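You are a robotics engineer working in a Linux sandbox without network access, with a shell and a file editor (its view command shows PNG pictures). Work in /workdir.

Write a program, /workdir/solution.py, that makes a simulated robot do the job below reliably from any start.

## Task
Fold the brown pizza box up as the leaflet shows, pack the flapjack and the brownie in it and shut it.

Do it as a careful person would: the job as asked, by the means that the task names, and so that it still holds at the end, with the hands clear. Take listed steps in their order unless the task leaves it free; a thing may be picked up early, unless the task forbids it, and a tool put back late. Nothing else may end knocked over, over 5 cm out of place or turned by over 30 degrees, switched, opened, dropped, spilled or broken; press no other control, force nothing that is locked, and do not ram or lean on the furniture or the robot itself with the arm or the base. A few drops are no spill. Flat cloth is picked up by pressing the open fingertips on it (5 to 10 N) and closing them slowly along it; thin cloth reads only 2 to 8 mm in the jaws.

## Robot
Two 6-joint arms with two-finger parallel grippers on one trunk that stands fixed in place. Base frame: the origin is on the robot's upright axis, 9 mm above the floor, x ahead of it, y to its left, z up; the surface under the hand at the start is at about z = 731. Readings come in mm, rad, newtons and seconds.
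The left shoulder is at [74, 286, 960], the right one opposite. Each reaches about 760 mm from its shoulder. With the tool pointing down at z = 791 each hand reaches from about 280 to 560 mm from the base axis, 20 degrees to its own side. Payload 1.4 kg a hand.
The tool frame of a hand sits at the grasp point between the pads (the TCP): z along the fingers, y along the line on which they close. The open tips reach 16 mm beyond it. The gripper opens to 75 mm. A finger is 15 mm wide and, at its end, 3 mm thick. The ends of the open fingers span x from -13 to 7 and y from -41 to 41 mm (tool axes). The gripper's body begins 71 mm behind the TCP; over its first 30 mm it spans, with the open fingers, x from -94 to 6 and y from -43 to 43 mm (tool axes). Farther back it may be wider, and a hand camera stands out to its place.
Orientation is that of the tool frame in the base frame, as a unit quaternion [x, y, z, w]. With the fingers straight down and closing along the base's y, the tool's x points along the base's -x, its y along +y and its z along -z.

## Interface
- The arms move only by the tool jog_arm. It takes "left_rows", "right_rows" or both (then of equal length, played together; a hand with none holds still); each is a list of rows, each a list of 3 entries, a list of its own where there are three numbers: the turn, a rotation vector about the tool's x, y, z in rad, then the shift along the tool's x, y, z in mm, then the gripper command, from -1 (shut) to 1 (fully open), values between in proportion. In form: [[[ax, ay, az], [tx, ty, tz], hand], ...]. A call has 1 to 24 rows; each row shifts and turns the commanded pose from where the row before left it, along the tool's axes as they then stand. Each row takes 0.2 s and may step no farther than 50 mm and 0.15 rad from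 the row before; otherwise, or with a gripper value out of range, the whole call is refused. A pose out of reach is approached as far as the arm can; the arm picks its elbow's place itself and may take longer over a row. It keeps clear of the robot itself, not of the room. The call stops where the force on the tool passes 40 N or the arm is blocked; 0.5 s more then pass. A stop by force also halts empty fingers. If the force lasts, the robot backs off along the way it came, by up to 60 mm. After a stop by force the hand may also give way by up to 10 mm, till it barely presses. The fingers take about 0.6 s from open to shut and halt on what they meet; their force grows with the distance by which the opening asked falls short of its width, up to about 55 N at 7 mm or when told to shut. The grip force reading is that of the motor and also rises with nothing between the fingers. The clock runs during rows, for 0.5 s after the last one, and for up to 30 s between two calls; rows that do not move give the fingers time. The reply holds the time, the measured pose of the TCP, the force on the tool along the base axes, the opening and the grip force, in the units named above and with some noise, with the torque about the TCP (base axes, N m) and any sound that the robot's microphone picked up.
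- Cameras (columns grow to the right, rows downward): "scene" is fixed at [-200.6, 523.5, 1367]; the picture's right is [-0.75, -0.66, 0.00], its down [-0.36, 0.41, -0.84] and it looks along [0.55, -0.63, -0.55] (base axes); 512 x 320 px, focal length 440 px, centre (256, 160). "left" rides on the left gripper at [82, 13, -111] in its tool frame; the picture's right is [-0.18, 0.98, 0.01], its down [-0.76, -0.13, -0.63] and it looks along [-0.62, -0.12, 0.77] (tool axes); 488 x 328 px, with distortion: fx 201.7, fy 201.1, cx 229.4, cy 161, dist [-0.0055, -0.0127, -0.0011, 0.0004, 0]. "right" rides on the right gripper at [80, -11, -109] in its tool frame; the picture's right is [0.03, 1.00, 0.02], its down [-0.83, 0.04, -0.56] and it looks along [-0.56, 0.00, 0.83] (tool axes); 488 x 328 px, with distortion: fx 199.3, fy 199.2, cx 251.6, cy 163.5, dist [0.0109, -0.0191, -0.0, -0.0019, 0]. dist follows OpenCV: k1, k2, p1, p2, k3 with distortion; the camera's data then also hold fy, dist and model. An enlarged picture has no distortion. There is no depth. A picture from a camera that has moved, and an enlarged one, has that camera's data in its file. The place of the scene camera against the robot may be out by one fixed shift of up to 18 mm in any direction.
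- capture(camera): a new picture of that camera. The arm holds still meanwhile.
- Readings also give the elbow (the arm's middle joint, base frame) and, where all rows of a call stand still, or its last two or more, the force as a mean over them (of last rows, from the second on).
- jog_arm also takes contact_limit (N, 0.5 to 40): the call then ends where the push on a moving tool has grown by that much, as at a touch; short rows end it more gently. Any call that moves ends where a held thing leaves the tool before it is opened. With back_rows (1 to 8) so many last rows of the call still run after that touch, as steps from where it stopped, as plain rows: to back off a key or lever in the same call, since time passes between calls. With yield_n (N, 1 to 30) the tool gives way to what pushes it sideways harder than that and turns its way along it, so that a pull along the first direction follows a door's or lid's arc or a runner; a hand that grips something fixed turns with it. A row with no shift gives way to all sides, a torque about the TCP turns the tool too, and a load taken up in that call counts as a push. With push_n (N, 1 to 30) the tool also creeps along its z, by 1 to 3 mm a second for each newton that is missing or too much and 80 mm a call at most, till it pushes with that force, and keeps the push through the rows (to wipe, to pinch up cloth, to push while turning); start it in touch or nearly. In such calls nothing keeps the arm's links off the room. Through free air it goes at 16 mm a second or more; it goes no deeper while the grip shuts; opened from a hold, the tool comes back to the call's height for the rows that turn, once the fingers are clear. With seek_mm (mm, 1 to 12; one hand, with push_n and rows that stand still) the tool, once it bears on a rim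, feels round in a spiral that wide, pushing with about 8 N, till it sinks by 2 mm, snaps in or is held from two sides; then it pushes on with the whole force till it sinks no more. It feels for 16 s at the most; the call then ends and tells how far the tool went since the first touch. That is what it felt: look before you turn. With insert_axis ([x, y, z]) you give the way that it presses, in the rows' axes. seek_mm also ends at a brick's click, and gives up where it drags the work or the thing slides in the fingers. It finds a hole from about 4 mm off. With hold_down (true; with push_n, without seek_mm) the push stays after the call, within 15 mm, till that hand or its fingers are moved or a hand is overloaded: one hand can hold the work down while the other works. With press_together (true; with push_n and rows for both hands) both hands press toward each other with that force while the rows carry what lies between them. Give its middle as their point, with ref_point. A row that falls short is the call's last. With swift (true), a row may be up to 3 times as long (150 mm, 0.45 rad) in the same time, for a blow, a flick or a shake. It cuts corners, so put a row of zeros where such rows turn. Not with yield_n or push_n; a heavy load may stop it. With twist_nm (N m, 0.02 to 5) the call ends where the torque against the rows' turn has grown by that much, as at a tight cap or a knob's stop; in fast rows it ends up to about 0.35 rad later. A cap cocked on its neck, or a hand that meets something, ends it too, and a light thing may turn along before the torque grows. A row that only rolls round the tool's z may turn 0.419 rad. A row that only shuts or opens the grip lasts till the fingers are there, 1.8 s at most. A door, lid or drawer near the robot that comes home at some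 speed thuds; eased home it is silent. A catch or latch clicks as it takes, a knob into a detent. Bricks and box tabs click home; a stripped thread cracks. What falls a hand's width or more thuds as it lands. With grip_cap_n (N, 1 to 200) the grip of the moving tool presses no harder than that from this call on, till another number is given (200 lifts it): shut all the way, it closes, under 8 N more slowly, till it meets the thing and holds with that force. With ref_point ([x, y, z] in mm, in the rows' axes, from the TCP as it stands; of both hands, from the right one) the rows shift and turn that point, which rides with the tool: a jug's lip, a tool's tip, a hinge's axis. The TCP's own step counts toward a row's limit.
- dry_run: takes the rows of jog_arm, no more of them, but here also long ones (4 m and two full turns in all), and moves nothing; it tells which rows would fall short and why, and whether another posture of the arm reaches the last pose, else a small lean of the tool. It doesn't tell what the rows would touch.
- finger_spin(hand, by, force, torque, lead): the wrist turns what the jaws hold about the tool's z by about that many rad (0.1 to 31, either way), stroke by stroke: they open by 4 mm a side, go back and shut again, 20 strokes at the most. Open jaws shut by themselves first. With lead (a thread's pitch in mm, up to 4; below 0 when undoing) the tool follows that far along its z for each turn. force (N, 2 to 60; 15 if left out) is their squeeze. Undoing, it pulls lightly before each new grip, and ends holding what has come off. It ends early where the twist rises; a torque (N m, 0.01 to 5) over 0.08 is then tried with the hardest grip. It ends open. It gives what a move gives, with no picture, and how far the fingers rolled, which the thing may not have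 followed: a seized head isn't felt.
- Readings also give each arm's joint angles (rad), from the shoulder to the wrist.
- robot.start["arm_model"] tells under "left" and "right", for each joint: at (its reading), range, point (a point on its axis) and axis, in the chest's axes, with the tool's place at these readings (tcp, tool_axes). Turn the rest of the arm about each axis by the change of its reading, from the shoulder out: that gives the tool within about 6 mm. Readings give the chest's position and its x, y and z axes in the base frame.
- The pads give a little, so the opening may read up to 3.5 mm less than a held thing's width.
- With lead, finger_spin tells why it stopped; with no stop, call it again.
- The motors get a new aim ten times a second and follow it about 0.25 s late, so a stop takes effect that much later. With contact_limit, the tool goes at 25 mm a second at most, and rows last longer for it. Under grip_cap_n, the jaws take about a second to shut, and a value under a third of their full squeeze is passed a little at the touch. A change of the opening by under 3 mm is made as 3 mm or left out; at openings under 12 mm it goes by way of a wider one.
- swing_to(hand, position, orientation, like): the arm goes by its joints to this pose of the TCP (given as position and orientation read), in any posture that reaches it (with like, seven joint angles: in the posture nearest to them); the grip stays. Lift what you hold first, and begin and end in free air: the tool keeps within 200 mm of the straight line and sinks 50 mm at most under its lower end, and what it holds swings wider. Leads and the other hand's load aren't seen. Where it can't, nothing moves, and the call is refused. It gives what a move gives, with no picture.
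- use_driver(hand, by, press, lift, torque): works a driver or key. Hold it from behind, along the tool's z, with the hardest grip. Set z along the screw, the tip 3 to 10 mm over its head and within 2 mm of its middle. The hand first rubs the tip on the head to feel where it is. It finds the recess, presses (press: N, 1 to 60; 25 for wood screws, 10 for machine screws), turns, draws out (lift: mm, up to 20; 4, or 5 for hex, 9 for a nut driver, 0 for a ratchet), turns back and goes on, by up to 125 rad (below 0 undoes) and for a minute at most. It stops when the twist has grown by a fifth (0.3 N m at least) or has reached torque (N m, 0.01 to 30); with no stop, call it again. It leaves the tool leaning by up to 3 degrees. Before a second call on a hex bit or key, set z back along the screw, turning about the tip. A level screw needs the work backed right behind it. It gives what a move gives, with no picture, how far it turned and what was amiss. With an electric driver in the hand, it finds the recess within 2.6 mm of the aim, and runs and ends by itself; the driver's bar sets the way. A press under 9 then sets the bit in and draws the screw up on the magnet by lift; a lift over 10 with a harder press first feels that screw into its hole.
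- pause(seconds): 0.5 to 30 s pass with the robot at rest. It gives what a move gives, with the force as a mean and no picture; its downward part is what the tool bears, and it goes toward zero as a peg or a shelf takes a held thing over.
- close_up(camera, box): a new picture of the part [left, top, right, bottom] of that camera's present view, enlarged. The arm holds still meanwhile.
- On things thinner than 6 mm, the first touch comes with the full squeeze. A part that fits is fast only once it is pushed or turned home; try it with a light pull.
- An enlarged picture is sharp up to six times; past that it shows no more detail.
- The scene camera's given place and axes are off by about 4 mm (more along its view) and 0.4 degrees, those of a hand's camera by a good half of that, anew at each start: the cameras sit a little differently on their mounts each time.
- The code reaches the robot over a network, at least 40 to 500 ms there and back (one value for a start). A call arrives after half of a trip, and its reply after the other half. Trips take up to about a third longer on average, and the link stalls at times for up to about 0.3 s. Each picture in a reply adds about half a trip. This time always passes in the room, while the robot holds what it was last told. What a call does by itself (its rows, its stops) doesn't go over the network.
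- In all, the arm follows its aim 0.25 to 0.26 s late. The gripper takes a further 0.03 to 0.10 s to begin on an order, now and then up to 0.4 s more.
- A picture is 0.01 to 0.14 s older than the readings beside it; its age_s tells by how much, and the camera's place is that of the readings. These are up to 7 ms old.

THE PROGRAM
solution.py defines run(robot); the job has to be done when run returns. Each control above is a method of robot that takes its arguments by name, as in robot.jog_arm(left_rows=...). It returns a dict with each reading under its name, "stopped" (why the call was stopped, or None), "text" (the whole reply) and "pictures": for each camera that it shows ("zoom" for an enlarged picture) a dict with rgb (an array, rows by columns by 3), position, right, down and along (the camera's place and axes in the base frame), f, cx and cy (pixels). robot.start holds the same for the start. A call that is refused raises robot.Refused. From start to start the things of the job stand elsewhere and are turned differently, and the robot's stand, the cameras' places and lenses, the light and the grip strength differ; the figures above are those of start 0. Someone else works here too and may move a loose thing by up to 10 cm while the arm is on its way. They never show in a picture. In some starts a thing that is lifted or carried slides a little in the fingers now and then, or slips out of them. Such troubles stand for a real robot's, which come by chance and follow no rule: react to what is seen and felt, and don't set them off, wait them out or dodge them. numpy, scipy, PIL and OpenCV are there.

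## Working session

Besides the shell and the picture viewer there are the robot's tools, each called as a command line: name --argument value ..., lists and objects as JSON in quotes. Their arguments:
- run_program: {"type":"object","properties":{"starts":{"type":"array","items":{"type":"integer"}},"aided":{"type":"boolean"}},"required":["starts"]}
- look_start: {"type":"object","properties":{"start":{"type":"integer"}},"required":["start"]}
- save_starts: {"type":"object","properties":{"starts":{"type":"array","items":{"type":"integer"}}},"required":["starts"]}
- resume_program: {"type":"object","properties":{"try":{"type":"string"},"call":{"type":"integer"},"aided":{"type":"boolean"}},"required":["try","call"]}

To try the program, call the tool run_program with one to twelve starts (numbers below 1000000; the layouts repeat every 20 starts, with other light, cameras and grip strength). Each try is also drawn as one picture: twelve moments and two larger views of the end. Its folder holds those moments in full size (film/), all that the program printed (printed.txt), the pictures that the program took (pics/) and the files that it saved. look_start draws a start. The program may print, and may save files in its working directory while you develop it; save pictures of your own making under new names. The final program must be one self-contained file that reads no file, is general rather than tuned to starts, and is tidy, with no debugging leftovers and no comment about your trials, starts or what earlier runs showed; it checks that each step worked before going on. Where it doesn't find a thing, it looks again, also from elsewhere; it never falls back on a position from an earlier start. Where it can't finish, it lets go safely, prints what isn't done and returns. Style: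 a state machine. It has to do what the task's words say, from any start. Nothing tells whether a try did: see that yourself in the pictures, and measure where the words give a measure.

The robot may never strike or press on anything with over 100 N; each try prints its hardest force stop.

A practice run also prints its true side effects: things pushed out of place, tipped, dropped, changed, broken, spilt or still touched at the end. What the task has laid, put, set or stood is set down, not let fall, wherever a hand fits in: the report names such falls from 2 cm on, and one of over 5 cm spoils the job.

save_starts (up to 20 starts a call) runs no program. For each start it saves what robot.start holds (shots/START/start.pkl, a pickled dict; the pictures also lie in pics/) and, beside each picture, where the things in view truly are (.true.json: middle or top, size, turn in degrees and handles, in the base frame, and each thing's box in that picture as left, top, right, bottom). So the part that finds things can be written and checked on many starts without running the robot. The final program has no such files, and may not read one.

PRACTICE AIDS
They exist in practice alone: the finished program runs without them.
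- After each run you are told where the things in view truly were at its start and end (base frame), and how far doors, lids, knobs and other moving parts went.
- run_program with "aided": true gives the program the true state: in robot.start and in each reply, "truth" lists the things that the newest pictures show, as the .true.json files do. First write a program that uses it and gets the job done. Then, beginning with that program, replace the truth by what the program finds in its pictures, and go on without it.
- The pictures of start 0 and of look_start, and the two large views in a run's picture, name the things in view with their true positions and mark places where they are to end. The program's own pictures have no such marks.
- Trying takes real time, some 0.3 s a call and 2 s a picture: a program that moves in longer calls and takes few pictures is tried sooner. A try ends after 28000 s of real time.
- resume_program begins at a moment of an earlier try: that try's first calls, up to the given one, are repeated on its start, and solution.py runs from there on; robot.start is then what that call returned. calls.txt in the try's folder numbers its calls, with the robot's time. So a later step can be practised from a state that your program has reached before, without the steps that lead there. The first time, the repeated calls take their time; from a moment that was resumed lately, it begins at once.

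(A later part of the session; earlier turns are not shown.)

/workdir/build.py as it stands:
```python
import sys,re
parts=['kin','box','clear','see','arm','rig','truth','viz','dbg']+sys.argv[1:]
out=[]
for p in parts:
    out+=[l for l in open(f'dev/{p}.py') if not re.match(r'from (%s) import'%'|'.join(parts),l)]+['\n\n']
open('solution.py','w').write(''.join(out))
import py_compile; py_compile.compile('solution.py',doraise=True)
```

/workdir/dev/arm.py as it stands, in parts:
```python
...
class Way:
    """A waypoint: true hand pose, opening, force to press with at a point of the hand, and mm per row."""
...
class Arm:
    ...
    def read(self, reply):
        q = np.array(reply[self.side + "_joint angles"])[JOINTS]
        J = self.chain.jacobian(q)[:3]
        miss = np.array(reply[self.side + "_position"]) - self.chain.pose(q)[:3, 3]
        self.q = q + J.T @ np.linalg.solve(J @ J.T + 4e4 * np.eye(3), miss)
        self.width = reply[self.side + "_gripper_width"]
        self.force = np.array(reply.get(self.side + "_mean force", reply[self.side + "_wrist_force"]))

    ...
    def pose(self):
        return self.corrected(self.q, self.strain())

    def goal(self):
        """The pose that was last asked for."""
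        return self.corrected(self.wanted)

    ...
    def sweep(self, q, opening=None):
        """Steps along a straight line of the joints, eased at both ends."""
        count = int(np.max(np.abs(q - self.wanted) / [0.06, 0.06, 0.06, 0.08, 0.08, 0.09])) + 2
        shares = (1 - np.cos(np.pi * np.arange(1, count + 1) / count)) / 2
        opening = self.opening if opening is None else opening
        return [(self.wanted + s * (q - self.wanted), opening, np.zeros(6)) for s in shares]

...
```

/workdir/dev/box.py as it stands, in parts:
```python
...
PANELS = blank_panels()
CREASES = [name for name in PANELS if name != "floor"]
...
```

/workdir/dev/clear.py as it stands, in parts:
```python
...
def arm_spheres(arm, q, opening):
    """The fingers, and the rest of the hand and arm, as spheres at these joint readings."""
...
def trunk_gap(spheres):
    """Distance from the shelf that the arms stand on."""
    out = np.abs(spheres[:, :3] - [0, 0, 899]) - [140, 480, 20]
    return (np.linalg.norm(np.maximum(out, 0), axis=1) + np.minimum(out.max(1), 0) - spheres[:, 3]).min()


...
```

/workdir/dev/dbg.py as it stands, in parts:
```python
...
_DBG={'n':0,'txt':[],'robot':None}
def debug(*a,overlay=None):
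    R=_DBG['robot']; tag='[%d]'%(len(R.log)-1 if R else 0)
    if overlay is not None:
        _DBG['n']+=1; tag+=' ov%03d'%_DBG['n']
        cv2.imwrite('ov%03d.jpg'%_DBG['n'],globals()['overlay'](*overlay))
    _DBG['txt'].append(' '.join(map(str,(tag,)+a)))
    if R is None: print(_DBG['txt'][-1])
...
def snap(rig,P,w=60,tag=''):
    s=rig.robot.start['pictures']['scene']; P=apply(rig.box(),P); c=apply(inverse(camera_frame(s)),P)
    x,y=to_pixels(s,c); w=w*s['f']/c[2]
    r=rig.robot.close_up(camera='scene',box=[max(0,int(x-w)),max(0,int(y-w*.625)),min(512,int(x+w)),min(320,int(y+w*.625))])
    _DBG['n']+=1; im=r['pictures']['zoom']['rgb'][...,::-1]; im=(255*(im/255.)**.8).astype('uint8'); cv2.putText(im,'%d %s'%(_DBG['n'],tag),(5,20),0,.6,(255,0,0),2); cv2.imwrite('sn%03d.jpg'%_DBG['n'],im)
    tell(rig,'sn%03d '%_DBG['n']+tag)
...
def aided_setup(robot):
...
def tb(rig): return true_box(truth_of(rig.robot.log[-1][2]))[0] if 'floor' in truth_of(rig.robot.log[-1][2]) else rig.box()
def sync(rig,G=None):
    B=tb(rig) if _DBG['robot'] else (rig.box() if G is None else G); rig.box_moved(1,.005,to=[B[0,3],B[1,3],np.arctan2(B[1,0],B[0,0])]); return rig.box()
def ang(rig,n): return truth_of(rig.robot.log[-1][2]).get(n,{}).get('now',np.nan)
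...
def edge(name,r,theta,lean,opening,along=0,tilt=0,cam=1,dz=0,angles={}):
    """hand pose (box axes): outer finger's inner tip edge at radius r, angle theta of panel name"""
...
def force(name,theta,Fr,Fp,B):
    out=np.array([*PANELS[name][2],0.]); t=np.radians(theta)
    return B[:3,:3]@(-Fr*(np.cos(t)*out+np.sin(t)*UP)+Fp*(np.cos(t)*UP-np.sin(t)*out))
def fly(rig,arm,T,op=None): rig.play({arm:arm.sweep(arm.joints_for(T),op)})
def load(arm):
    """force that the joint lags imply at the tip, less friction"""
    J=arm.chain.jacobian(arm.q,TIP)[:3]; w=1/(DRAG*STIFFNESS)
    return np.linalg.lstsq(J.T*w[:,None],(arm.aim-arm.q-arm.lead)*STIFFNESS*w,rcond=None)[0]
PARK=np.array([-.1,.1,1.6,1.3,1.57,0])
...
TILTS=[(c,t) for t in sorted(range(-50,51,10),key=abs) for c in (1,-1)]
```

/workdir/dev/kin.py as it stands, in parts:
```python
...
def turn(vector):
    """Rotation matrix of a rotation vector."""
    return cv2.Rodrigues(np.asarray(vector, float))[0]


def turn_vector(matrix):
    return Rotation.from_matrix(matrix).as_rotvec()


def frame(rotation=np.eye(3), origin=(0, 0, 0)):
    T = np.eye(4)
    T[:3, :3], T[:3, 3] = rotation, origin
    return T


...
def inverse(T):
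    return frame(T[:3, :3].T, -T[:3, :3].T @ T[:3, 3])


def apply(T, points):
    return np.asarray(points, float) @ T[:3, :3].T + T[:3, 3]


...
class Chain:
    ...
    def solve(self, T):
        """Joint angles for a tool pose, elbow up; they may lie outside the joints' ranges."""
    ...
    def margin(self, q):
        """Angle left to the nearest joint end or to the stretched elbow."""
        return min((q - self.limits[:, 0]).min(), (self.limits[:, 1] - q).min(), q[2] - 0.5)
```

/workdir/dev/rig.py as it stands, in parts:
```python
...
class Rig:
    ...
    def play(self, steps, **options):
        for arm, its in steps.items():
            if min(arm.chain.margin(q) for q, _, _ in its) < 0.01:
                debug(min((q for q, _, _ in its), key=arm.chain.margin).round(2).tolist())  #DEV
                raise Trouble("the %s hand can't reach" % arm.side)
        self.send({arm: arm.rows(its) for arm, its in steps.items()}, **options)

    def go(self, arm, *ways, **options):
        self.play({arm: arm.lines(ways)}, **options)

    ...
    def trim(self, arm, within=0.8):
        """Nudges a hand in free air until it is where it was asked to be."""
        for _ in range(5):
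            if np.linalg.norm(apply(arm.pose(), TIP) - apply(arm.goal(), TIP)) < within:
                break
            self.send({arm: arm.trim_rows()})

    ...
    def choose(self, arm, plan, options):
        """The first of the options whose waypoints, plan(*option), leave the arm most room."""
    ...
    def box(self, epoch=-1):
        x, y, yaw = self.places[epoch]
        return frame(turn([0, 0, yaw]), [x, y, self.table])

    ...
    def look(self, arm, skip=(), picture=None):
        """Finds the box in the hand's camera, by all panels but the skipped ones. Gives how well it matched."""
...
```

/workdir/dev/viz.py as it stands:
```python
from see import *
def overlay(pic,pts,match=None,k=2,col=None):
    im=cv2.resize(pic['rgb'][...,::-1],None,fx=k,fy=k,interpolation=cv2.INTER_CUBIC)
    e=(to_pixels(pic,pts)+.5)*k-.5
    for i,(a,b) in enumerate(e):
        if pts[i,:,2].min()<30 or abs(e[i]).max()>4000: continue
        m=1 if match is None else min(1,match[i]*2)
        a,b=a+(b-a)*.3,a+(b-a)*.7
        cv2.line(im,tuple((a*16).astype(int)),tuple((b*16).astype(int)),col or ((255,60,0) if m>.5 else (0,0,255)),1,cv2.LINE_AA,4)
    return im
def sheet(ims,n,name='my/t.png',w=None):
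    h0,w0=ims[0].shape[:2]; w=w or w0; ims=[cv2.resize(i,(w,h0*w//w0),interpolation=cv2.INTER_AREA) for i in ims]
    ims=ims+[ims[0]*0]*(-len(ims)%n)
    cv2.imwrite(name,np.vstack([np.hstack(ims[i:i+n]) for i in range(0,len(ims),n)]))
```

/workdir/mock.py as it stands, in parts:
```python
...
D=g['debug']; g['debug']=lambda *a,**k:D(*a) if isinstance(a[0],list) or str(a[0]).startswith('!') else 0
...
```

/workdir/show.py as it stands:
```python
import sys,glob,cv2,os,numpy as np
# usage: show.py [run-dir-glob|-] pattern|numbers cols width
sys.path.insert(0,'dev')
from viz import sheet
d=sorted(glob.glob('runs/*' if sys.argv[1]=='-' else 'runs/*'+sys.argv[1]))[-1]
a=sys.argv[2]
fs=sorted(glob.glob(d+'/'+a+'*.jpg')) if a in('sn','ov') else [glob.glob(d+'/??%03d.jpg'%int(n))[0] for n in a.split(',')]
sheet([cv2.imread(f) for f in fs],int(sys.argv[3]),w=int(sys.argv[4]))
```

```bash
cd /workdir && grep -v ' look ' $(ls -d runs/*|tail -1)/debug.txt; python3 show.py - sn 3 400
```

```text
[5] lens right [ 4.2  1.2 -1. ]
[20] lens left [-2.  -2.6 -2.8]
[29] ! choose right [-1, 20] 2.3 [ -34.1  -53.4 -384.1    2.2]
[31] [  7.  15.  -7. -13. -18. -18.]
[36] side+ press 0.0 A [-23.6   1.5] B [50.8 -1. ] 74.4 0.1 [ -0.  99.  52. -71.  69. -15.] [-0.9  0.9 22.5]
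[37] side+ shut -0.0 A [-23.8   0.9] B [47.4 -1.4] 71.2 10.7 [ -1.  94.  59. -71.  68. -15.] [ 3.5  1.  21.9]
[38] side+ 4 4.1 A [-23.7   1.2] B [47.4  3.1] 71.0 10.1 [  6.  96.  51. -50.  85. -10.] [ 4.   0.6 22. ]
[39] side+ 8 8.0 A [-24.7   1.2] B [46.5  6.9] 71.0 9.3 [  7.  95.  54. -25.  81.  -4.] [ 4.  -0.1 21.6]
[40] side+ 14 12.2 A [-26.2   0.6] B [44.8 11.4] 70.6 7.3 [11. 87. 70. -2. 77.  5.] [ 3.8 -0.8 21.5]
[41] side+ 25 0.0 A [-24.9   1.1] B [16.  36.7] 38.6 0.1 [ 2. 93. 57. 61. 47.  3.] [ 0.1  0.6 21.8]
[42] sn011  box [ 2.7 -0.1  0.7] -0.4 tilt 0 {}
[43] side+ open 0.0 A [-25.2   0.8] B [26.8 29.8] 50.0 0.1 [ 0. 97. 52. 87. 22.  5.] [-2.   0.1 20.9]
[44] side+ free 0.0 A [-26.3  49.9] B [83.7 56.7] 75.0 0.1 [ -6. -24. -11.  17. -15.   4.] [-0.2  1.1 -4. ]
[44] ! choose right [1, -20] 2.2 [  -7.7  -52.3 -360.8    2.2]
[46] [  4. -18.  18.   7.  -0.   9.]
[54] ! side- a move was cut short: time_s: 114.7
left_position: [346.1, 329.1, 1005.4]
left_orientation: [-0.05, 0.996, 0.004, 0.07]
left_wrist_force: [5.7, -0.1, 2.4]
left_torque: [-0.07, -0.09, -0.1]
left_gripper_width: 75.0
left_gripper_force: 0.0
left_joint angles: [-0.101, 0.099, 0.0, 1.604, 1.297, 1.571, -0.002]
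left_elbow: [105.9, 304.9, 1222.8]
right_position: [260.4, -160.3, 757.3]
right_orientation: [-0.607, 0.777, 0.113, 0.122]
right_wrist_force: [0.2, 0.5, 16.2]
right_torque: [-0.1, 0.09, -0.06]
right_gripper_width: 74.6
right_gripper_force: 0.0
right_joint angles: [0.559, 0.26, 0.0, 2.564, 0.091, 1.321, -0.74]
right_elbow: [135.0, -253.1, 1215.1]
right hand out of reach, approached as far as the arm can: row 8 (row 8: the arm would meet the robot's body; short by 12.0 mm and 0.052 rad)
right joints allow a turn about the tool's z of: [0.349, 0.0]
chest position: [-0.2, 0.0, 960.1]
chest axes: [[1.0, 0.0, 0.0001], [0.0, 1.0, -0.0001], [-0.0001, 0.0001, 1.0]]
[54] ! choose right [1, -20] 2.2 [ -28.8  -57.2 -539.3    2.2]
[57] [ -8.  21. -15.  14.  24.  13.]
[65] wing+ press 0.0 A [-33.7   1.9] B [40.4 -1.4] 74.2 0.0 [ -4. 111.  51. -86. -84.  13.] [-2.3 -0.4 25.4]
[66] wing+ shut 0.0 A [-34.    1.3] B [37.4 -1.9] 71.4 8.4 [ -0. 104.  59. -85. -79.  14.] [ 1.2  0.1 25. ]
[67] wing+ 4 3.3 A [-34.9   1. ] B [36.1  1.2] 71.0 14.9 [ -3.  98.  63. -84. -84.  13.] [ 3.5 -0.5 24.9]
[68] wing+ 8 6.8 A [-35.6   0.9] B [35.3  4.6] 70.8 13.9 [ -4.  93.  73. -65. -87.   6.] [ 4.6 -0.6 25. ]
[69] wing+ 14 12.9 A [-36.3   1.1] B [34.5 11.6] 70.4 11.2 [ -5.  93.  77. -26. -84.   1.] [ 4.8 -0.5 25.1]
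[70] wing+ 25 0.1 A [-37.3   1.1] B [15.4 37.5] 50.2 0.0 [ -6.  99.  66.  42. -79.  -4.] [ 2.2 -1.  24. ]
[71] wing+ 45 0.1 A [-40.1  -0.6] B [  39.2 -179.5] 1.0 0.0 [ -3.  94.  60. 131. -69. -19.] [-0.7 -0.1 24.1]
[72] sn014  box [9.3 0.9 0.6] -0.5 tilt 0 {}
[73] wing+ open 0.2 A [-40.3  -1.1] B [ 28.6 174.7] 12.4 0.0 [ -2.  94.  60. 153. -63. -23.] [-1.4 -0.5 23.5]
[74] wing+ free 0.2 A [-39.   49.4] B [84.5 69.3] 75.0 0.0 [ -1. -22. -14.  19.  -7.  -4.] [-1.   0.9 -3.7]
[74] ! choose right [1, -20] 2.2 [  -0.8  -42.  -538.6    2.1]
[77] [ -5. -13.  16.   7. -14. -11.]
[85] ! wing- a move was cut short: time_s: 178.0
left_position: [345.8, 329.5, 1005.6]
left_orientation: [-0.05, 0.996, 0.004, 0.07]
left_wrist_force: [5.7, 0.8, 2.9]
left_torque: [-0.06, -0.07, -0.07]
left_gripper_width: 75.0
left_gripper_force: 0.1
left_joint angles: [-0.101, 0.099, 0.0, 1.604, 1.297, 1.571, -0.002]
left_elbow: [105.9, 304.9, 1222.8]
right_position: [247.6, -392.8, 758.6]
right_orientation: [-0.602, 0.778, 0.125, 0.13]
right_wrist_force: [-1.4, 1.8, 16.8]
right_torque: [0.04, -0.17, 0.14]
right_gripper_width: 74.8
right_gripper_force: 0.1
right_joint angles: [-0.531, 0.276, 0.0, 2.527, 0.48, 1.234, -1.871]
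right_elbow: [139.0, -346.0, 1213.9]
right hand out of reach, approached as far as the arm can: row 7 (row 7: the arm would meet the robot's body; short by 4.0 mm and 0.017 rad)
right joints allow a turn about the tool's z of: [1.047, 0.0]
chest position: [-0.2, 0.1, 960.1]
chest axes: [[1.0, 0.0, 0.0001], [0.0, 1.0, -0.0002], [-0.0001, 0.0002, 1.0]]
[85] ! choose right [-1, 10] 2.3 [ -66.2  -44.6 -530.9    2.2]
[87] [ -3.  18. -16.  14.  16.  16.]
[95] flap press 0.1 A [-31.1   0.5] B [43.7 -2.3] 74.8 0.1 [  2.  88.  49. -69.  62.  -5.] [ 2.2  0.1 24.6]
[96] flap shut 0.1 A [-30.8   1. ] B [39.6 -1.7] 70.4 9.3 [  6.  75.  53. -69.  65.  -4.] [ 2.1 -2.1 22.1]
[97] flap 4 2.5 A [-30.9   1. ] B [39.5  0.8] 70.4 9.1 [ 13.  72.  55. -66.  82.   4.] [ 2.2 -3.2 22.4]
[98] flap 8 6.5 A [-31.2   0.8] B [39.1  4.3] 70.2 8.4 [ 15.  71.  56. -55.  71.   9.] [ 2.5 -3.4 21.8]
[99] flap 14 13.5 A [-30.3   1.3] B [38.6 11.9] 68.4 12.6 [ 11.  76.  53. -34.  41.  11.] [ 1.9 -3.8 20.8]
[100] flap 25 24.8 A [-30.8   1. ] B [38.  22.9] 67.2 6.4 [10. 77. 51. -9. -2. 20.] [ 1.8 -2.4 20.7]
[101] flap 45 42.0 A [-26.4   1.7] B [37.2 42.4] 58.8 6.5 [ 10.  78.  45.  33. -83.  45.] [ 1.8 -2.8 19.6]
[102] flap 70 56.3 A [-16.3   0.5] B [35.2 57.1] 45.8 6.3 [  18.   88.   48.   31. -209.   82.] [ 1.7 -3.2 21.9]
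[103] sn017  box [9.5 2.5 0.6] 0.1 tilt 0 {'flap': 56}
[104] flap open 26.8 A [-16.5   0.3] B [45.  54.9] 56.0 0.0 [  17.   89.   48.   33. -232.   85.] [-0.4 -4.7 23.4]
[105] flap free 26.8 A [-29.   48.9] B [100.8  73.5] 74.8 0.1 [  6. -14. -22.  21. -16.  17.] [-1.7 -0.6 -3. ]
```

```bash
cd /workdir
cat > dev/e6.py <<'EOF'
LEN={'side':48,'wing':39.5,'flap':39.6}
def probe(rig,robot):
    rng=np.random.default_rng(0); D=[]
    for A in rig.arms:
        k=0
        while k<(45 if A.side=='right' else 25):
            Rm=turn([rng.uniform(-.9,.9),0,0])@turn([0,rng.uniform(-.6,.6),0])@turn([0,0,rng.uniform(-3.14,3.14)])@np.diag([-1.,1,-1])
            p=np.array([350,rng.uniform(-480,-80) if A.side=='right' else rng.uniform(-150,250),rng.uniform(690,800)])
            Ts=[frame(Rm,p-[10*i,0,0]) for i in range(23)]; qs=[A.chain.solve(T) for T in Ts]; g=[trunk_gap(arm_spheres(A,q,75)) for q in qs[::2]]
            if g[0]<45 or min(g)>-15 or min(A.chain.margin(q) for q,x in zip(qs[::2],g) if x>-15)<.05: continue
            T0=A.chain.pose(A.aim); d=inverse(T0)@Ts[0]
            rows=[[turn_vector(d[:3,:3]).tolist(),d[:3,3].tolist(),1]]+[[[0,0,0],(Rm.T@[-10.,0,0]).tolist(),1]]*22
            try: D.append((A.side,Ts,robot.r.dry_run(**{A.side+'_rows':rows})['text']))
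            except robot.Refused as e: debug(e)
            k+=1
    pickle.dump(D,open('dry.pkl','wb'))
def main(robot):
    rig=aided_setup(robot); L,R=rig.arms; A=R; rig.play({L:L.sweep(PARK)})
    if _DBG['robot']: probe(rig,robot)
    lag=lambda:((A.aim-A.q)*1000).round()
    for n,N,al in (('side+',22,0),('wing+',17,0),('flap',14,0)):
      try:
        B=sync(rig); Lr=LEN[n[:4]]; out=np.array([*PANELS[n][2],0.]); C=np.array([*PANELS[n][1],1.5])
        def K(t,w,cam,tilt):
            c,s=np.cos(np.radians(t)),np.sin(np.radians(t))
            return B@edge(n,Lr,t-1.5*57.3/Lr,-np.degrees(np.arcsin((Lr*s-1.5*c-1.5)/w)),w,al,tilt,cam)
        cam,tilt=rig.choose(A,lambda c,ti:[Way(K(0,75,c,ti),75),Way(K(50,52,c,ti),52),Way(B@edge(n,Lr-15,140,-50,3,al,ti,c),3)],TILTS)
        E=lambda r,t,dz=0,l=5,o=75:B@edge(n,r,t,l,o,al,tilt,cam,dz)
        fa=lambda w:np.array([0,-cam*w/2,16.])
        def rep(t):
            T=inverse(tb(rig))@A.pose(); a,b=[apply(T,[0,k*cam*A.width/2,16])-C for k in (-1,1)]
            debug(n,t,ang(rig,n),'A',np.array([a@out,a[2]]),'B',np.array([np.hypot(b@out,b[2]),np.degrees(np.arctan2(b[2],b@out))]),A.width,robot.log[-1][2].get('right_gripper_force'),lag(),(inverse(B)@tb(rig))[:3,3].round())
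        fly(rig,A,E(Lr+5,0,dz=90),75); rig.look(A,skip=[k for k in CREASES if 'side' in k or 'ear' in k or 'wing' in k]); B=rig.box()
        rig.go(A,Way(E(Lr+5,0,dz=4),step=10)); rig.trim(A)
        rig.go(A,Way(E(Lr+4,0,-1.5,3),step=3),Way(E(Lr+4,0,-1.5,2.3),push=(0,0,-N),at=fa(56),step=8))
        rig.go(A,Way(K(0,69,cam,tilt),67,push=(0,0,-N),at=fa(56),step=100),rest=2); rep('shut')
        for t,w in ((7,66),(14,63),(21,60),(30,57),(40,54),(50,51)):
            rig.go(A,Way(K(t,w,cam,tilt),w-2,push=(0,0,-N*(1 if t<35 else .6)),at=fa(w),step=100)); rep(t)
        rig.go(A,Way(E(Lr+8,30,0,-20,62),62,step=100),rest=3); rep('open'); t0=ang(rig,n)
        if t0>10:
          t0=np.radians(t0); l0=5; w0=Lr
          rig.go(A,Way(E(Lr+5,0,2,l0,w0),w0,step=5)); rep('astride')
          h=Lr*np.sin(t0)-3
          for w in (30,20,12,6,0):
            t=np.degrees(np.arctan2(h,w))-l0; T=E(Lr,t,0,l0,w)@frame(origin=(0,0,h))
            rig.go(A,Way(T,w,step=5),grip_cap_n=12); rep('w%d'%w)
          for t in (110,140): rig.go(A,*[Way(E(Lr-h,x,0,90-x,3),step=5) for x in (t-20,t-10,t)]); rep(t)
          snap(rig,C,120)
          rig.go(A,Way(E(Lr-h,140,0,-50,25),25,step=5),Way(E(Lr-h,145,0,0,35),35,step=5),grip_cap_n=200); rep('upright')
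          rig.go(A,Way(E(Lr-h,160,0,0,35),step=4),Way(E(Lr-h,172,0,0,35),step=4)); rep('down')
          rig.go(A,Way(A.goal(),push=(0,0,-8))); rep('press'); snap(rig,C,120)
          rig.go(A,*[Way(E(Lr-h,x,0,0,60),60,step=5) for x in (150,120,90,70)]); rep('back')
        rig.go(A,Way(frame(origin=(0,0,50))@A.goal(),75)); rep('free')
      except Trouble as e: debug('!',n,str(e)[-400:-150])
    snap(rig,(0,-150,0),250)
EOF
python3 build.py e6 && python3 mock.py 9
```

```text
close: hands 354 trunk 177 margin 0.03 ['rig=aided_setup(robot); L,R=rig.arms; A=']
[0] ! choose right [-1, 0] 0.0 [ -46.8  -50.  -323.    -1.7]
[0] ! choose right [1, 0] 0.0 [ -19.1   -3.5 -576.8   -1.7]
[0] ! choose right [-1, 0] 0.0 [ -50.5  -58.1 -523.5   -1.7]
9 ok 146.4 s
```

run_program --starts '[9]' --aided true

```text
start 9: the program ran to its end; ended at 191 s after 152 calls; force stops 0; side effects: none; picture: runs/017_start9/film.png
truly, at the start (base frame, mm): brown pizza box middle [367.0, -165.0, 742.0], turned 173.0 degrees; flapjack middle [423.0, 169.0, 761.0], turned 75.0 degrees; brown pizza box inside top [367.0, -167.0, 744.0], turned 173.0 degrees; brownie middle [338.0, 215.0, 761.0], turned -106.0 degrees; brown pizza box right side middle [257.0, -151.0, 742.0], turned to 0.0 degrees (shut 90.0, open 0.0); brown pizza box right front ear middle [272.0, -35.0, 742.0], turned to -0.0 degrees (shut 90.0, open 0.0); brown pizza box front wall middle [382.0, -50.0, 742.0], turned to -0.0 degrees (shut 90.0, open 0.0); brown pizza box right back ear middle [243.0, -265.0, 742.0], turned to 0.0 degrees (shut 90.0, open 0.0); brown pizza box back wall middle [353.0, -280.0, 742.0], turned to -0.0 degrees (shut 90.0, open 0.0); brown pizza box wall top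 middle [385.0, -23.0, 742.0], turned to -0.0 degrees (shut 90.0, open 0.0); brown pizza box inner wall middle [388.0, 4.0, 742.0], turned to 0.0 degrees (shut 90.0, open 0.0); brown pizza box left side middle [477.0, -179.0, 742.0], turned to 0.0 degrees (shut 90.0, open 0.0); brown pizza box left front ear middle [492.0, -62.0, 742.0], turned to -0.0 degrees (shut 90.0, open 0.0); brown pizza box left back ear middle [462.0, -293.0, 742.0], turned to 0.0 degrees (shut 90.0, open 0.0); brown pizza box right lid wing middle [239.0, -380.0, 742.0], turned to 0.0 degrees (shut 90.0, open 0.0); brown pizza box lid middle [339.0, -389.0, 742.0], turned to 0.0 degrees (shut 90.0, open 0.0)
truly, at the end (base frame, mm): brown pizza box middle [374.0, -166.0, 743.0], turned 173.0 degrees; brown pizza box inside top [374.0, -167.0, 744.0], turned 173.0 degrees; brownie middle [338.0, 215.0, 761.0], turned -106.0 degrees; brown pizza box lid flap middle [332.0, -495.0, 743.0], turned to 0.1 degrees (shut 90.0, open 0.0); brown pizza box lid middle [346.0, -390.0, 742.0], turned to 0.0 degrees (shut 90.0, open 0.0); brown pizza box right lid wing middle [245.0, -381.0, 743.0], turned to 0.0 degrees (shut 90.0, open 0.0); brown pizza box left lid wing middle [445.0, -406.0, 743.0], turned to 0.1 degrees (shut 90.0, open 0.0); brown pizza box back wall middle [359.0, -281.0, 743.0], turned to -0.0 degrees (shut 90.0, open 0.0); brown pizza box right back ear middle [250.0, -266.0, 743.0], turned to 0.2 degrees (shut 90.0, open 0.0); brown pizza box left back ear middle [469.0, -294.0, 743.0], turned to 0.3 degrees (shut 90.0, open 0.0); tray bake board middle [384.0, 174.0, 746.0], turned -115.0 degrees; box leaflet middle [683.0, -459.0, 874.0], turned -87.0 degrees; brown pizza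 box right side middle [264.0, -152.0, 743.0], turned to 0.0 degrees (shut 90.0, open 0.0); brown pizza box left side middle [484.0, -179.0, 743.0], turned to 0.1 degrees (shut 90.0, open 0.0); brown pizza box inner wall middle [395.0, 3.0, 743.0], turned to -0.0 degrees (shut 90.0, open 0.0); brown pizza box wall top middle [392.0, -24.0, 743.0], turned to -0.0 degrees (shut 90.0, open 0.0)
truly, parts that move: brown pizza box right side turns from 90 (shut) to 0 (open) degrees: 0 at the start, 0 to 0 on the way, 0 at the end; brown pizza box right front ear turns from 90 (shut) to 0 (open) degrees: -0 at the start, -0 to 0.1 on the way, 0.1 at the end; brown pizza box front wall turns from 90 (shut) to 0 (open) degrees: -0 at the start, -0 to 0.3 on the way, 0.3 at the end; brown pizza box right back ear turns from 90 (shut) to 0 (open) degrees: 0 at the start, 0 to 0.2 on the way, 0.2 at the end; brown pizza box back wall turns from 90 (shut) to 0 (open) degrees: -0 at the start, -0.1 to 0.1 on the way, -0 at the end; brown pizza box wall top turns from 90 (shut) to 0 (open) degrees: -0 at the start, -0 to -0 on the way, -0 at the end; brown pizza box inner wall turns from 90 (shut) to 0 (open) degrees: 0 at the start, 0 to 0 on the way, -0 at the end; brown pizza box left side turns from 90 (shut) to 0 (open) degrees: 0 at the start, 0 to 13.1 on the way, 0.1 at the end
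```

```bash
cd /workdir && grep -v ' look ' $(ls -d runs/*|tail -1)/debug.txt; python3 show.py - sn 3 400
```

```text
[5] lens right [ 4.2  1.2 -1. ]
[20] lens left [-2.  -2.6 -2.8]
[29] ! choose right [-1, 0] 0.0 [ -45.7  -48.5 -320.    -1.7]
[37] side+ shut 0.2 A [-22.2  -0.1] B [47.6 -3. ] 69.8 14.2 [   3.   85.   47. -126.  -41.    1.] [ 1. -0.  1.]
[38] side+ 7 6.7 A [-18.6   0. ] B [47.4  3.4] 66.0 11.6 [   8.   83.   52. -111.  -26.   15.] [ 0. -1.  1.]
[39] side+ 14 13.1 A [-16.1   0.4] B [46.4 10.6] 62.2 7.8 [  9.  87.  52. -63. -38.  25.] [-1. -1.  1.]
[40] side+ 21 0.1 A [-15.    0.2] B [43.6 17.6] 58.0 0.1 [  6.  86.  56. -19. -60.  33.] [-2. -1.  1.]
[41] side+ 30 0.1 A [-15.9  -0.1] B [39.6 27.8] 54.2 0.1 [  8.  88.  63.  27. -77.  45.] [-1. -1.  1.]
[42] side+ 40 0.1 A [-15.5   1.2] B [38.8 42.2] 50.8 0.2 [  2.  51.  47.  24. -57.  36.] [-1. -1.  1.]
[43] side+ 50 0.1 A [-16.1   0.3] B [39.8 56.1] 50.4 0.0 [ -5.  95.  38.  62. -90.  22.] [-1. -1.  1.]
[44] side+ open 0.1 A [-13.3   7. ] B [53.7 32.3] 62.6 0.2 [ -5.  22. -15.  15. -15. -12.] [5. 1. 1.]
[45] side+ free 0.1 A [-18.6  53. ] B [93.9 56.7] 74.6 0.1 [ -4. -25.  -7.   9. -13. -10.] [5. 1. 1.]
[45] ! choose right [1, 0] 0.0 [ -21.8   -5.9 -568.4   -1.7]
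[55] wing+ shut 0.5 A [-29.8   1.2] B [39.4 -1.1] 69.2 10.3 [ -0.  63.  29. -62.  49.  -0.] [ 0. -1.  1.]
[56] wing+ 7 6.5 A [-27.1   1.2] B [39.   4.6] 66.0 9.5 [ -6.  58.  39. -68.  31. -11.] [-0. -0.  1.]
[57] wing+ 14 12.9 A [-24.7   1.5] B [38.5 11.4] 62.8 8.5 [ -8.  57.  47. -44.  32. -18.] [-0. -0.  1.]
[58] wing+ 21 0.0 A [-20.4   1.4] B [37.9 17.6] 57.4 0.0 [ -4.  56.  51. -12.  44. -23.] [-1. -0.  1.]
[59] wing+ 30 0.1 A [-20.8   1.4] B [35.2 28.1] 54.0 0.0 [ -5.  62.  48.  31.  46. -31.] [-1. -0.  1.]
[60] wing+ 40 0.1 A [-20.7   2. ] B [34.1 41.2] 50.6 0.0 [  0.  36.  31.  33.  31. -26.] [-1. -0.  1.]
[61] wing+ 50 0.1 A [-21.4   1.7] B [35.3 52.2] 50.4 0.1 [ -2.  43.  37.  42.  32. -32.] [-1. -0.  1.]
[62] wing+ open 0.1 A [-18.7   4.2] B [47.1 33. ] 62.0 0.1 [ 8. 22. -6.  4. 11. 14.] [ 2. -1.  1.]
[63] wing+ free 0.1 A [-25.5  46.2] B [84.6 58. ] 74.8 0.1 [  4. -27. -16.  25.   8.  10.] [ 2. -1.  1.]
[63] ! choose right [-1, 0] 0.0 [ -49.9  -58.4 -520.2   -1.7]
[73] flap shut 0.5 A [-29.3   1.2] B [39.  -1.6] 68.4 8.7 [  6.  39.  23. -91.   9.   9.] [-1. -1.  1.]
[74] flap 7 5.9 A [-25.8   1.4] B [39.1  4. ] 64.8 7.8 [ 12.  34.  31. -96.  34.  19.] [-1. -0.  1.]
[75] flap 14 12.1 A [-23.3   1.6] B [39.1 10.8] 62.0 5.2 [ 13.  36.  31. -84.  22.  23.] [-1.  0.  1.]
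[76] flap 21 0.1 A [-19.5   1.8] B [39.1 18. ] 57.6 0.1 [  8.  37.  32. -75.  -1.  23.] [-1.  2.  1.]
[77] flap 30 0.1 A [-19.8   2.1] B [36.8 28.2] 54.4 0.0 [  7.  36.  37. -74. -17.  28.] [-1.  2.  1.]
[78] flap 40 0.1 A [-20.    2.8] B [35.6 40.5] 51.2 0.1 [  6.  25.  28. -59.  -7.  29.] [-1.  1.  1.]
[79] flap 50 0.1 A [-19.8   2.4] B [34.6 52.9] 47.8 0.1 [  1.  58.  22. -56. -30.  36.] [-1.  1.  1.]
[80] flap open 0.1 A [-15.8   2.9] B [48.5 30.3] 61.6 0.1 [ -2. -13. -21.  17. -21. -11.] [-0. -2.  1.]
[81] flap free 0.1 A [-21.7  49. ] B [89.3 56.9] 75.0 0.1 [  2. -22. -12.  15. -14.  -5.] [-0. -1.  1.]
[82] sn013  box [6.4 0.1 0.6] -0.1 tilt 0 {}
```

```bash
cd /workdir
python3 - <<'EOF'
s=open('dev/e6.py').read()
a=s.index("        rig.go(A,Way(K(0,69"); b=s.index("        rig.go(A,Way(E(Lr+8,30")
s=s[:a]+'''        P=lambda t:force(n,0,5*(t<25),-N*(1 if t<35 else .7),B)
        rig.go(A,Way(K(0,70,cam,tilt),Lr,push=P(0),at=fa(56),step=100),rest=5,grip_cap_n=G); rep('shut')
        for t in (7,12,16,20,25,30,40,50):
            w=A.width-t/15; rig.go(A,Way(K(t,w,cam,tilt),push=P(t),at=fa(w),step=4),grip_cap_n=G if t<35 else 9); rep(t)
'''+s[b:]
s=s.replace("    if _DBG['robot']: probe(rig,robot)\n","").replace("for n,N,al in (('side+',22,0),('wing+',17,0),('flap',14,0))","for n,N,G,al in (('side+',26,22,0),('wing+',20,19,0),('flap',17,15,0))")
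open('dev/e6.py','w').write(s)
import pickle
D=pickle.load(open('runs/017_start9/dry.pkl','rb')); print(len(D)); print(D[0][2][:900]); print(D[50][2][:300])
EOF
python3 build.py e6
```

```text
70
left hand would fall short: row 9, 10, 11, 12, 13, 14, 15, 16, 17, 18, 19, 20, 21, 22, 23 (row 9: the arm would meet the robot's body; short by 4.0 mm and 0.0 rad; no clear posture reaches the last pose from here)
right hand would fall short: row 16, 17, 18, 19, 20, 21, 22, 23 (row 16: the arm would meet the robot's body; short by 4.0 mm and 0.0 rad; no clear posture reaches the last pose from here)
```

run_program --starts '[9]' --aided true

```text
start 9: the program ran to its end; ended at 192 s after 89 calls; force stops 0; side effects: none; picture: runs/018_start9/film.png
truly, at the start (base frame, mm): brown pizza box middle [367.0, -165.0, 742.0], turned 173.0 degrees; flapjack middle [423.0, 169.0, 761.0], turned 75.0 degrees; brown pizza box inside top [367.0, -167.0, 744.0], turned 173.0 degrees; brownie middle [338.0, 215.0, 761.0], turned -106.0 degrees; brown pizza box right side middle [257.0, -151.0, 742.0], turned to 0.0 degrees (shut 90.0, open 0.0); brown pizza box right front ear middle [272.0, -35.0, 742.0], turned to -0.0 degrees (shut 90.0, open 0.0); brown pizza box front wall middle [382.0, -50.0, 742.0], turned to -0.0 degrees (shut 90.0, open 0.0); brown pizza box right back ear middle [243.0, -265.0, 742.0], turned to 0.0 degrees (shut 90.0, open 0.0); brown pizza box back wall middle [353.0, -280.0, 742.0], turned to -0.0 degrees (shut 90.0, open 0.0); brown pizza box wall top middle [385.0, -23.0, 742.0], turned to -0.0 degrees (shut 90.0, open 0.0); brown pizza box inner wall middle [388.0, 4.0, 742.0], turned to 0.0 degrees (shut 90.0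, open 0.0); brown pizza box left side middle [477.0, -179.0, 742.0], turned to 0.0 degrees (shut 90.0, open 0.0); brown pizza box left front ear middle [492.0, -62.0, 742.0], turned to -0.0 degrees (shut 90.0, open 0.0); brown pizza box left back ear middle [462.0, -293.0, 742.0], turned to 0.0 degrees (shut 90.0, open 0.0); brown pizza box right lid wing middle [239.0, -380.0, 742.0], turned to 0.0 degrees (shut 90.0, open 0.0); brown pizza box lid middle [339.0, -389.0, 742.0], turned to 0.0 degrees (shut 90.0, open 0.0)
truly, at the end (base frame, mm): brown pizza box middle [390.0, -184.0, 743.0], turned 174.0 degrees; brown pizza box inside top [390.0, -186.0, 744.0], turned 174.0 degrees; brownie middle [338.0, 215.0, 761.0], turned -106.0 degrees; brown pizza box lid flap middle [355.0, -514.0, 746.0], turned to 8.8 degrees (shut 90.0, open 0.0); brown pizza box lid middle [366.0, -409.0, 742.0], turned to 0.0 degrees (shut 90.0, open 0.0); brown pizza box right lid wing middle [266.0, -402.0, 743.0], turned to 0.1 degrees (shut 90.0, open 0.0); brown pizza box left lid wing middle [466.0, -423.0, 746.0], turned to 9.6 degrees (shut 90.0, open 0.0); brown pizza box back wall middle [378.0, -299.0, 743.0], turned to -0.0 degrees (shut 90.0, open 0.0); brown pizza box right back ear middle [268.0, -287.0, 743.0], turned to 0.1 degrees (shut 90.0, open 0.0); brown pizza box left back ear middle [488.0, -310.0, 745.0], turned to 0.0 degrees (shut 90.0, open 0.0); tray bake board middle [384.0, 174.0, 746.0], turned -115.0 degrees; box leaflet middle [683.0, -459.0, 874.0], turned -87.0 degrees; brown pizza box right side middle [280.0, -172.0, 743.0], turned to 0.0 degrees (shut 90.0, open 0.0); brown pizza box left side middle [500.0, -196.0, 745.0], turned to 4.7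 degrees (shut 90.0, open 0.0); brown pizza box front wall middle [403.0, -69.0, 743.0], turned to 0.0 degrees (shut 90.0, open 0.0); brown pizza box inner wall middle [408.0, -15.0, 743.0], turned to 0.0 degrees (shut 90.0, open 0.0)
truly, parts that move: brown pizza box right side turns from 90 (shut) to 0 (open) degrees: 0 at the start, 0 to 0 on the way, 0 at the end; brown pizza box right front ear turns from 90 (shut) to 0 (open) degrees: -0 at the start, -0 to -0 on the way, 0 at the end; brown pizza box front wall turns from 90 (shut) to 0 (open) degrees: -0 at the start, -0 to 0.1 on the way, 0 at the end; brown pizza box right back ear turns from 90 (shut) to 0 (open) degrees: 0 at the start, 0 to 0.1 on the way, 0.1 at the end; brown pizza box back wall turns from 90 (shut) to 0 (open) degrees: -0 at the start, -0.1 to 0.1 on the way, -0 at the end; brown pizza box wall top turns from 90 (shut) to 0 (open) degrees: -0 at the start, -0 to -0 on the way, -0 at the end; brown pizza box inner wall turns from 90 (shut) to 0 (open) degrees: 0 at the start, 0 to 0 on the way, 0 at the end; brown pizza box left side turns from 90 (shut) to 0 (open) degrees: 0 at the start, 0 to 19.1 on the way, 4.7 at the end
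```

```bash
cd /workdir && grep -v ' look \|choose\|lens' $(ls -d runs/*|tail -1)/debug.txt; python3 show.py - sn 3 400
```

```text
[39] side+ shut 0.0 A [-26.8  -1. ] B [45.5 -4.9] 72.2 19.9 [  9. 113.  70. -56. -99.  18.] [ 1. -0.  1.]
[40] side+ 7 6.3 A [-28.7  -1.3] B [43.3  0.8] 72.0 18.7 [ 20. 110.  73. -31. -75.  38.] [ 0. -1.  1.]
[41] side+ 12 10.9 A [-29.   -1.3] B [42.6  5.6] 71.6 19.9 [ 23. 107.  83.  -5. -81.  46.] [ 0. -1.  1.]
[42] side+ 16 14.9 A [-29.5  -1.4] B [41.8  9.9] 71.2 18.1 [ 23. 107.  86.  17. -90.  53.] [ 0. -1.  0.]
[43] side+ 20 19.1 A [-30.2  -1.2] B [41.  14.8] 70.8 18.5 [  22.  108.   89.   38. -102.   58.] [ 0. -1.  1.]
[44] side+ 25 4.7 A [-24.4  -0.1] B [33.6 23.5] 56.8 0.1 [  4. 105.  52. -17. -79.  34.] [-0. -0.  1.]
[45] side+ 30 4.7 A [-26.5  -1.7] B [23.2 35.5] 47.8 0.0 [  1. 110.  69.   6. -95.  39.] [ 0. -0.  1.]
[46] side+ 40 4.7 A [-24.3  -0.7] B [30.1 60. ] 47.6 0.1 [ -16.  116.   46.   33. -112.   14.] [ 0. -0.  1.]
[47] side+ 50 4.7 A [-26.6  -4.4] B [30.8 81.2] 47.0 0.0 [ -26.  122.   33.  128. -171.   55.] [ 8. -2.  1.]
[48] side+ open 4.7 A [-26.3   6.3] B [43.4 40.8] 63.2 0.0 [ -5.  25. -24.  22. -16. -13.] [16. -0.  1.]
[49] side+ free 4.7 A [-31.1  51.7] B [86.6 63.3] 74.6 0.1 [ -6. -23. -15.  20. -12. -13.] [16. -0.  1.]
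[58] wing+ shut 0.0 A [-34.3   0.6] B [36.1 -4. ] 70.4 15.0 [ -7.  86.  64.  18.  78. -20.] [ 0. -0.  1.]
[59] wing+ 7 5.8 A [-35.7   0.3] B [34.5  1.5] 70.2 15.7 [-12.  77.  77.  20.  64. -31.] [ 0. -0.  1.]
[60] wing+ 12 11.3 A [-36.8   0.2] B [33.4  7.3] 70.0 15.4 [-13.  82.  72.  50.  63. -37.] [ 0. -0.  1.]
[61] wing+ 16 15.6 A [-37.1  -0. ] B [32.9 12.1] 69.6 15.3 [-11.  84.  71.  73.  70. -38.] [ 0. -0.  1.]
[62] wing+ 20 19.6 A [-37.4   0.3] B [32.5 17.4] 69.0 15.8 [-11.  84.  75.  87.  74. -43.] [ 0. -0.  1.]
[63] wing+ 25 24.9 A [-32.6   1.2] B [37.5 23.5] 68.4 15.6 [ -9.  73.  54.   2.  54. -27.] [ 0. -0.  1.]
[64] wing+ 30 9.6 A [-20.    1.3] B [34.9 27.1] 53.2 0.0 [ -6.  68.  50.  58.  71. -29.] [ 0. -1.  1.]
[65] wing+ 40 9.6 A [-20.4   1.7] B [24.8 49.3] 40.4 0.1 [  2.  52.  42.  62.  56. -30.] [ 0. -1.  1.]
[66] wing+ 50 9.6 A [-23.2  -0.9] B [28.5 82.6] 39.6 0.0 [ 15. 103.  22. 175. 104. -26.] [8. 0. 1.]
[67] wing+ open 9.6 A [-31.1   3.5] B [36.5 43.1] 61.6 0.0 [  7.  23. -12.  13.   9.   5.] [10. -2.  1.]
[68] wing+ free 9.6 A [-36.7  46. ] B [79.3 64.9] 75.0 0.1 [  6. -31. -11.  23.  11.   7.] [ 9. -2.  1.]
[78] flap shut 0.2 A [-32.9   1.3] B [37.6 -2.5] 70.6 13.6 [ 24.  78.  42. -66. -56.  30.] [-1. -2.  1.]
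[79] flap 7 5.8 A [-33.2   1.5] B [37.3  3.7] 70.4 12.7 [ 31.  58.  43. -60. -33.  44.] [-1. -1.  1.]
[80] flap 12 10.7 A [-33.3   1.8] B [37.   9.2] 70.0 10.7 [ 30.  53.  52. -65. -47.  45.] [-1. -1.  1.]
[81] flap 16 14.5 A [-33.6   1.8] B [36.8 13.3] 69.8 8.8 [ 31.  56.  49. -58. -53.  49.] [-1. -1.  1.]
[82] flap 20 19.1 A [-33.6   1.8] B [36.8 18. ] 69.2 13.3 [ 30.  61.  41. -46. -66.  50.] [-1. -1.  1.]
[83] flap 25 24.2 A [-32.2   1.9] B [38.5 23.4] 68.8 10.4 [ 11.  57.  33. -81.   0.  32.] [-1. -1.  1.]
[84] flap 30 8.8 A [-28.1   2.2] B [28.4 32.5] 53.6 0.0 [  5.  59.  24. -63. -13.  25.] [-1. -1.  1.]
[85] flap 40 8.8 A [-27.1   2.2] B [21.  60.3] 40.8 0.0 [ -1.  61.  27. -69.  -4.  23.] [-1. -3.  1.]
[86] flap 50 8.8 A [-28.7   1.5] B [30.5 91.7] 40.2 0.1 [ -25.   81.   23.  -89. -101.   56.] [ -2. -14.   1.]
[87] flap open 8.8 A [-29.2   3.1] B [38.3 41.6] 62.0 0.1 [ -2. -16. -17.  15. -32.  -8.] [  0. -17.   1.]
[88] flap free 8.8 A [-37.4  47. ] B [79.9 65.6] 75.0 0.1 [ -2. -28. -13.  16. -15.  -2.] [ -0. -15.   1.]
[89] sn013  box [ 25.1 -16.2   0.5] 1.0 tilt 0 {'flap': 9, 'wing+': 10, 'side+': 5}
```

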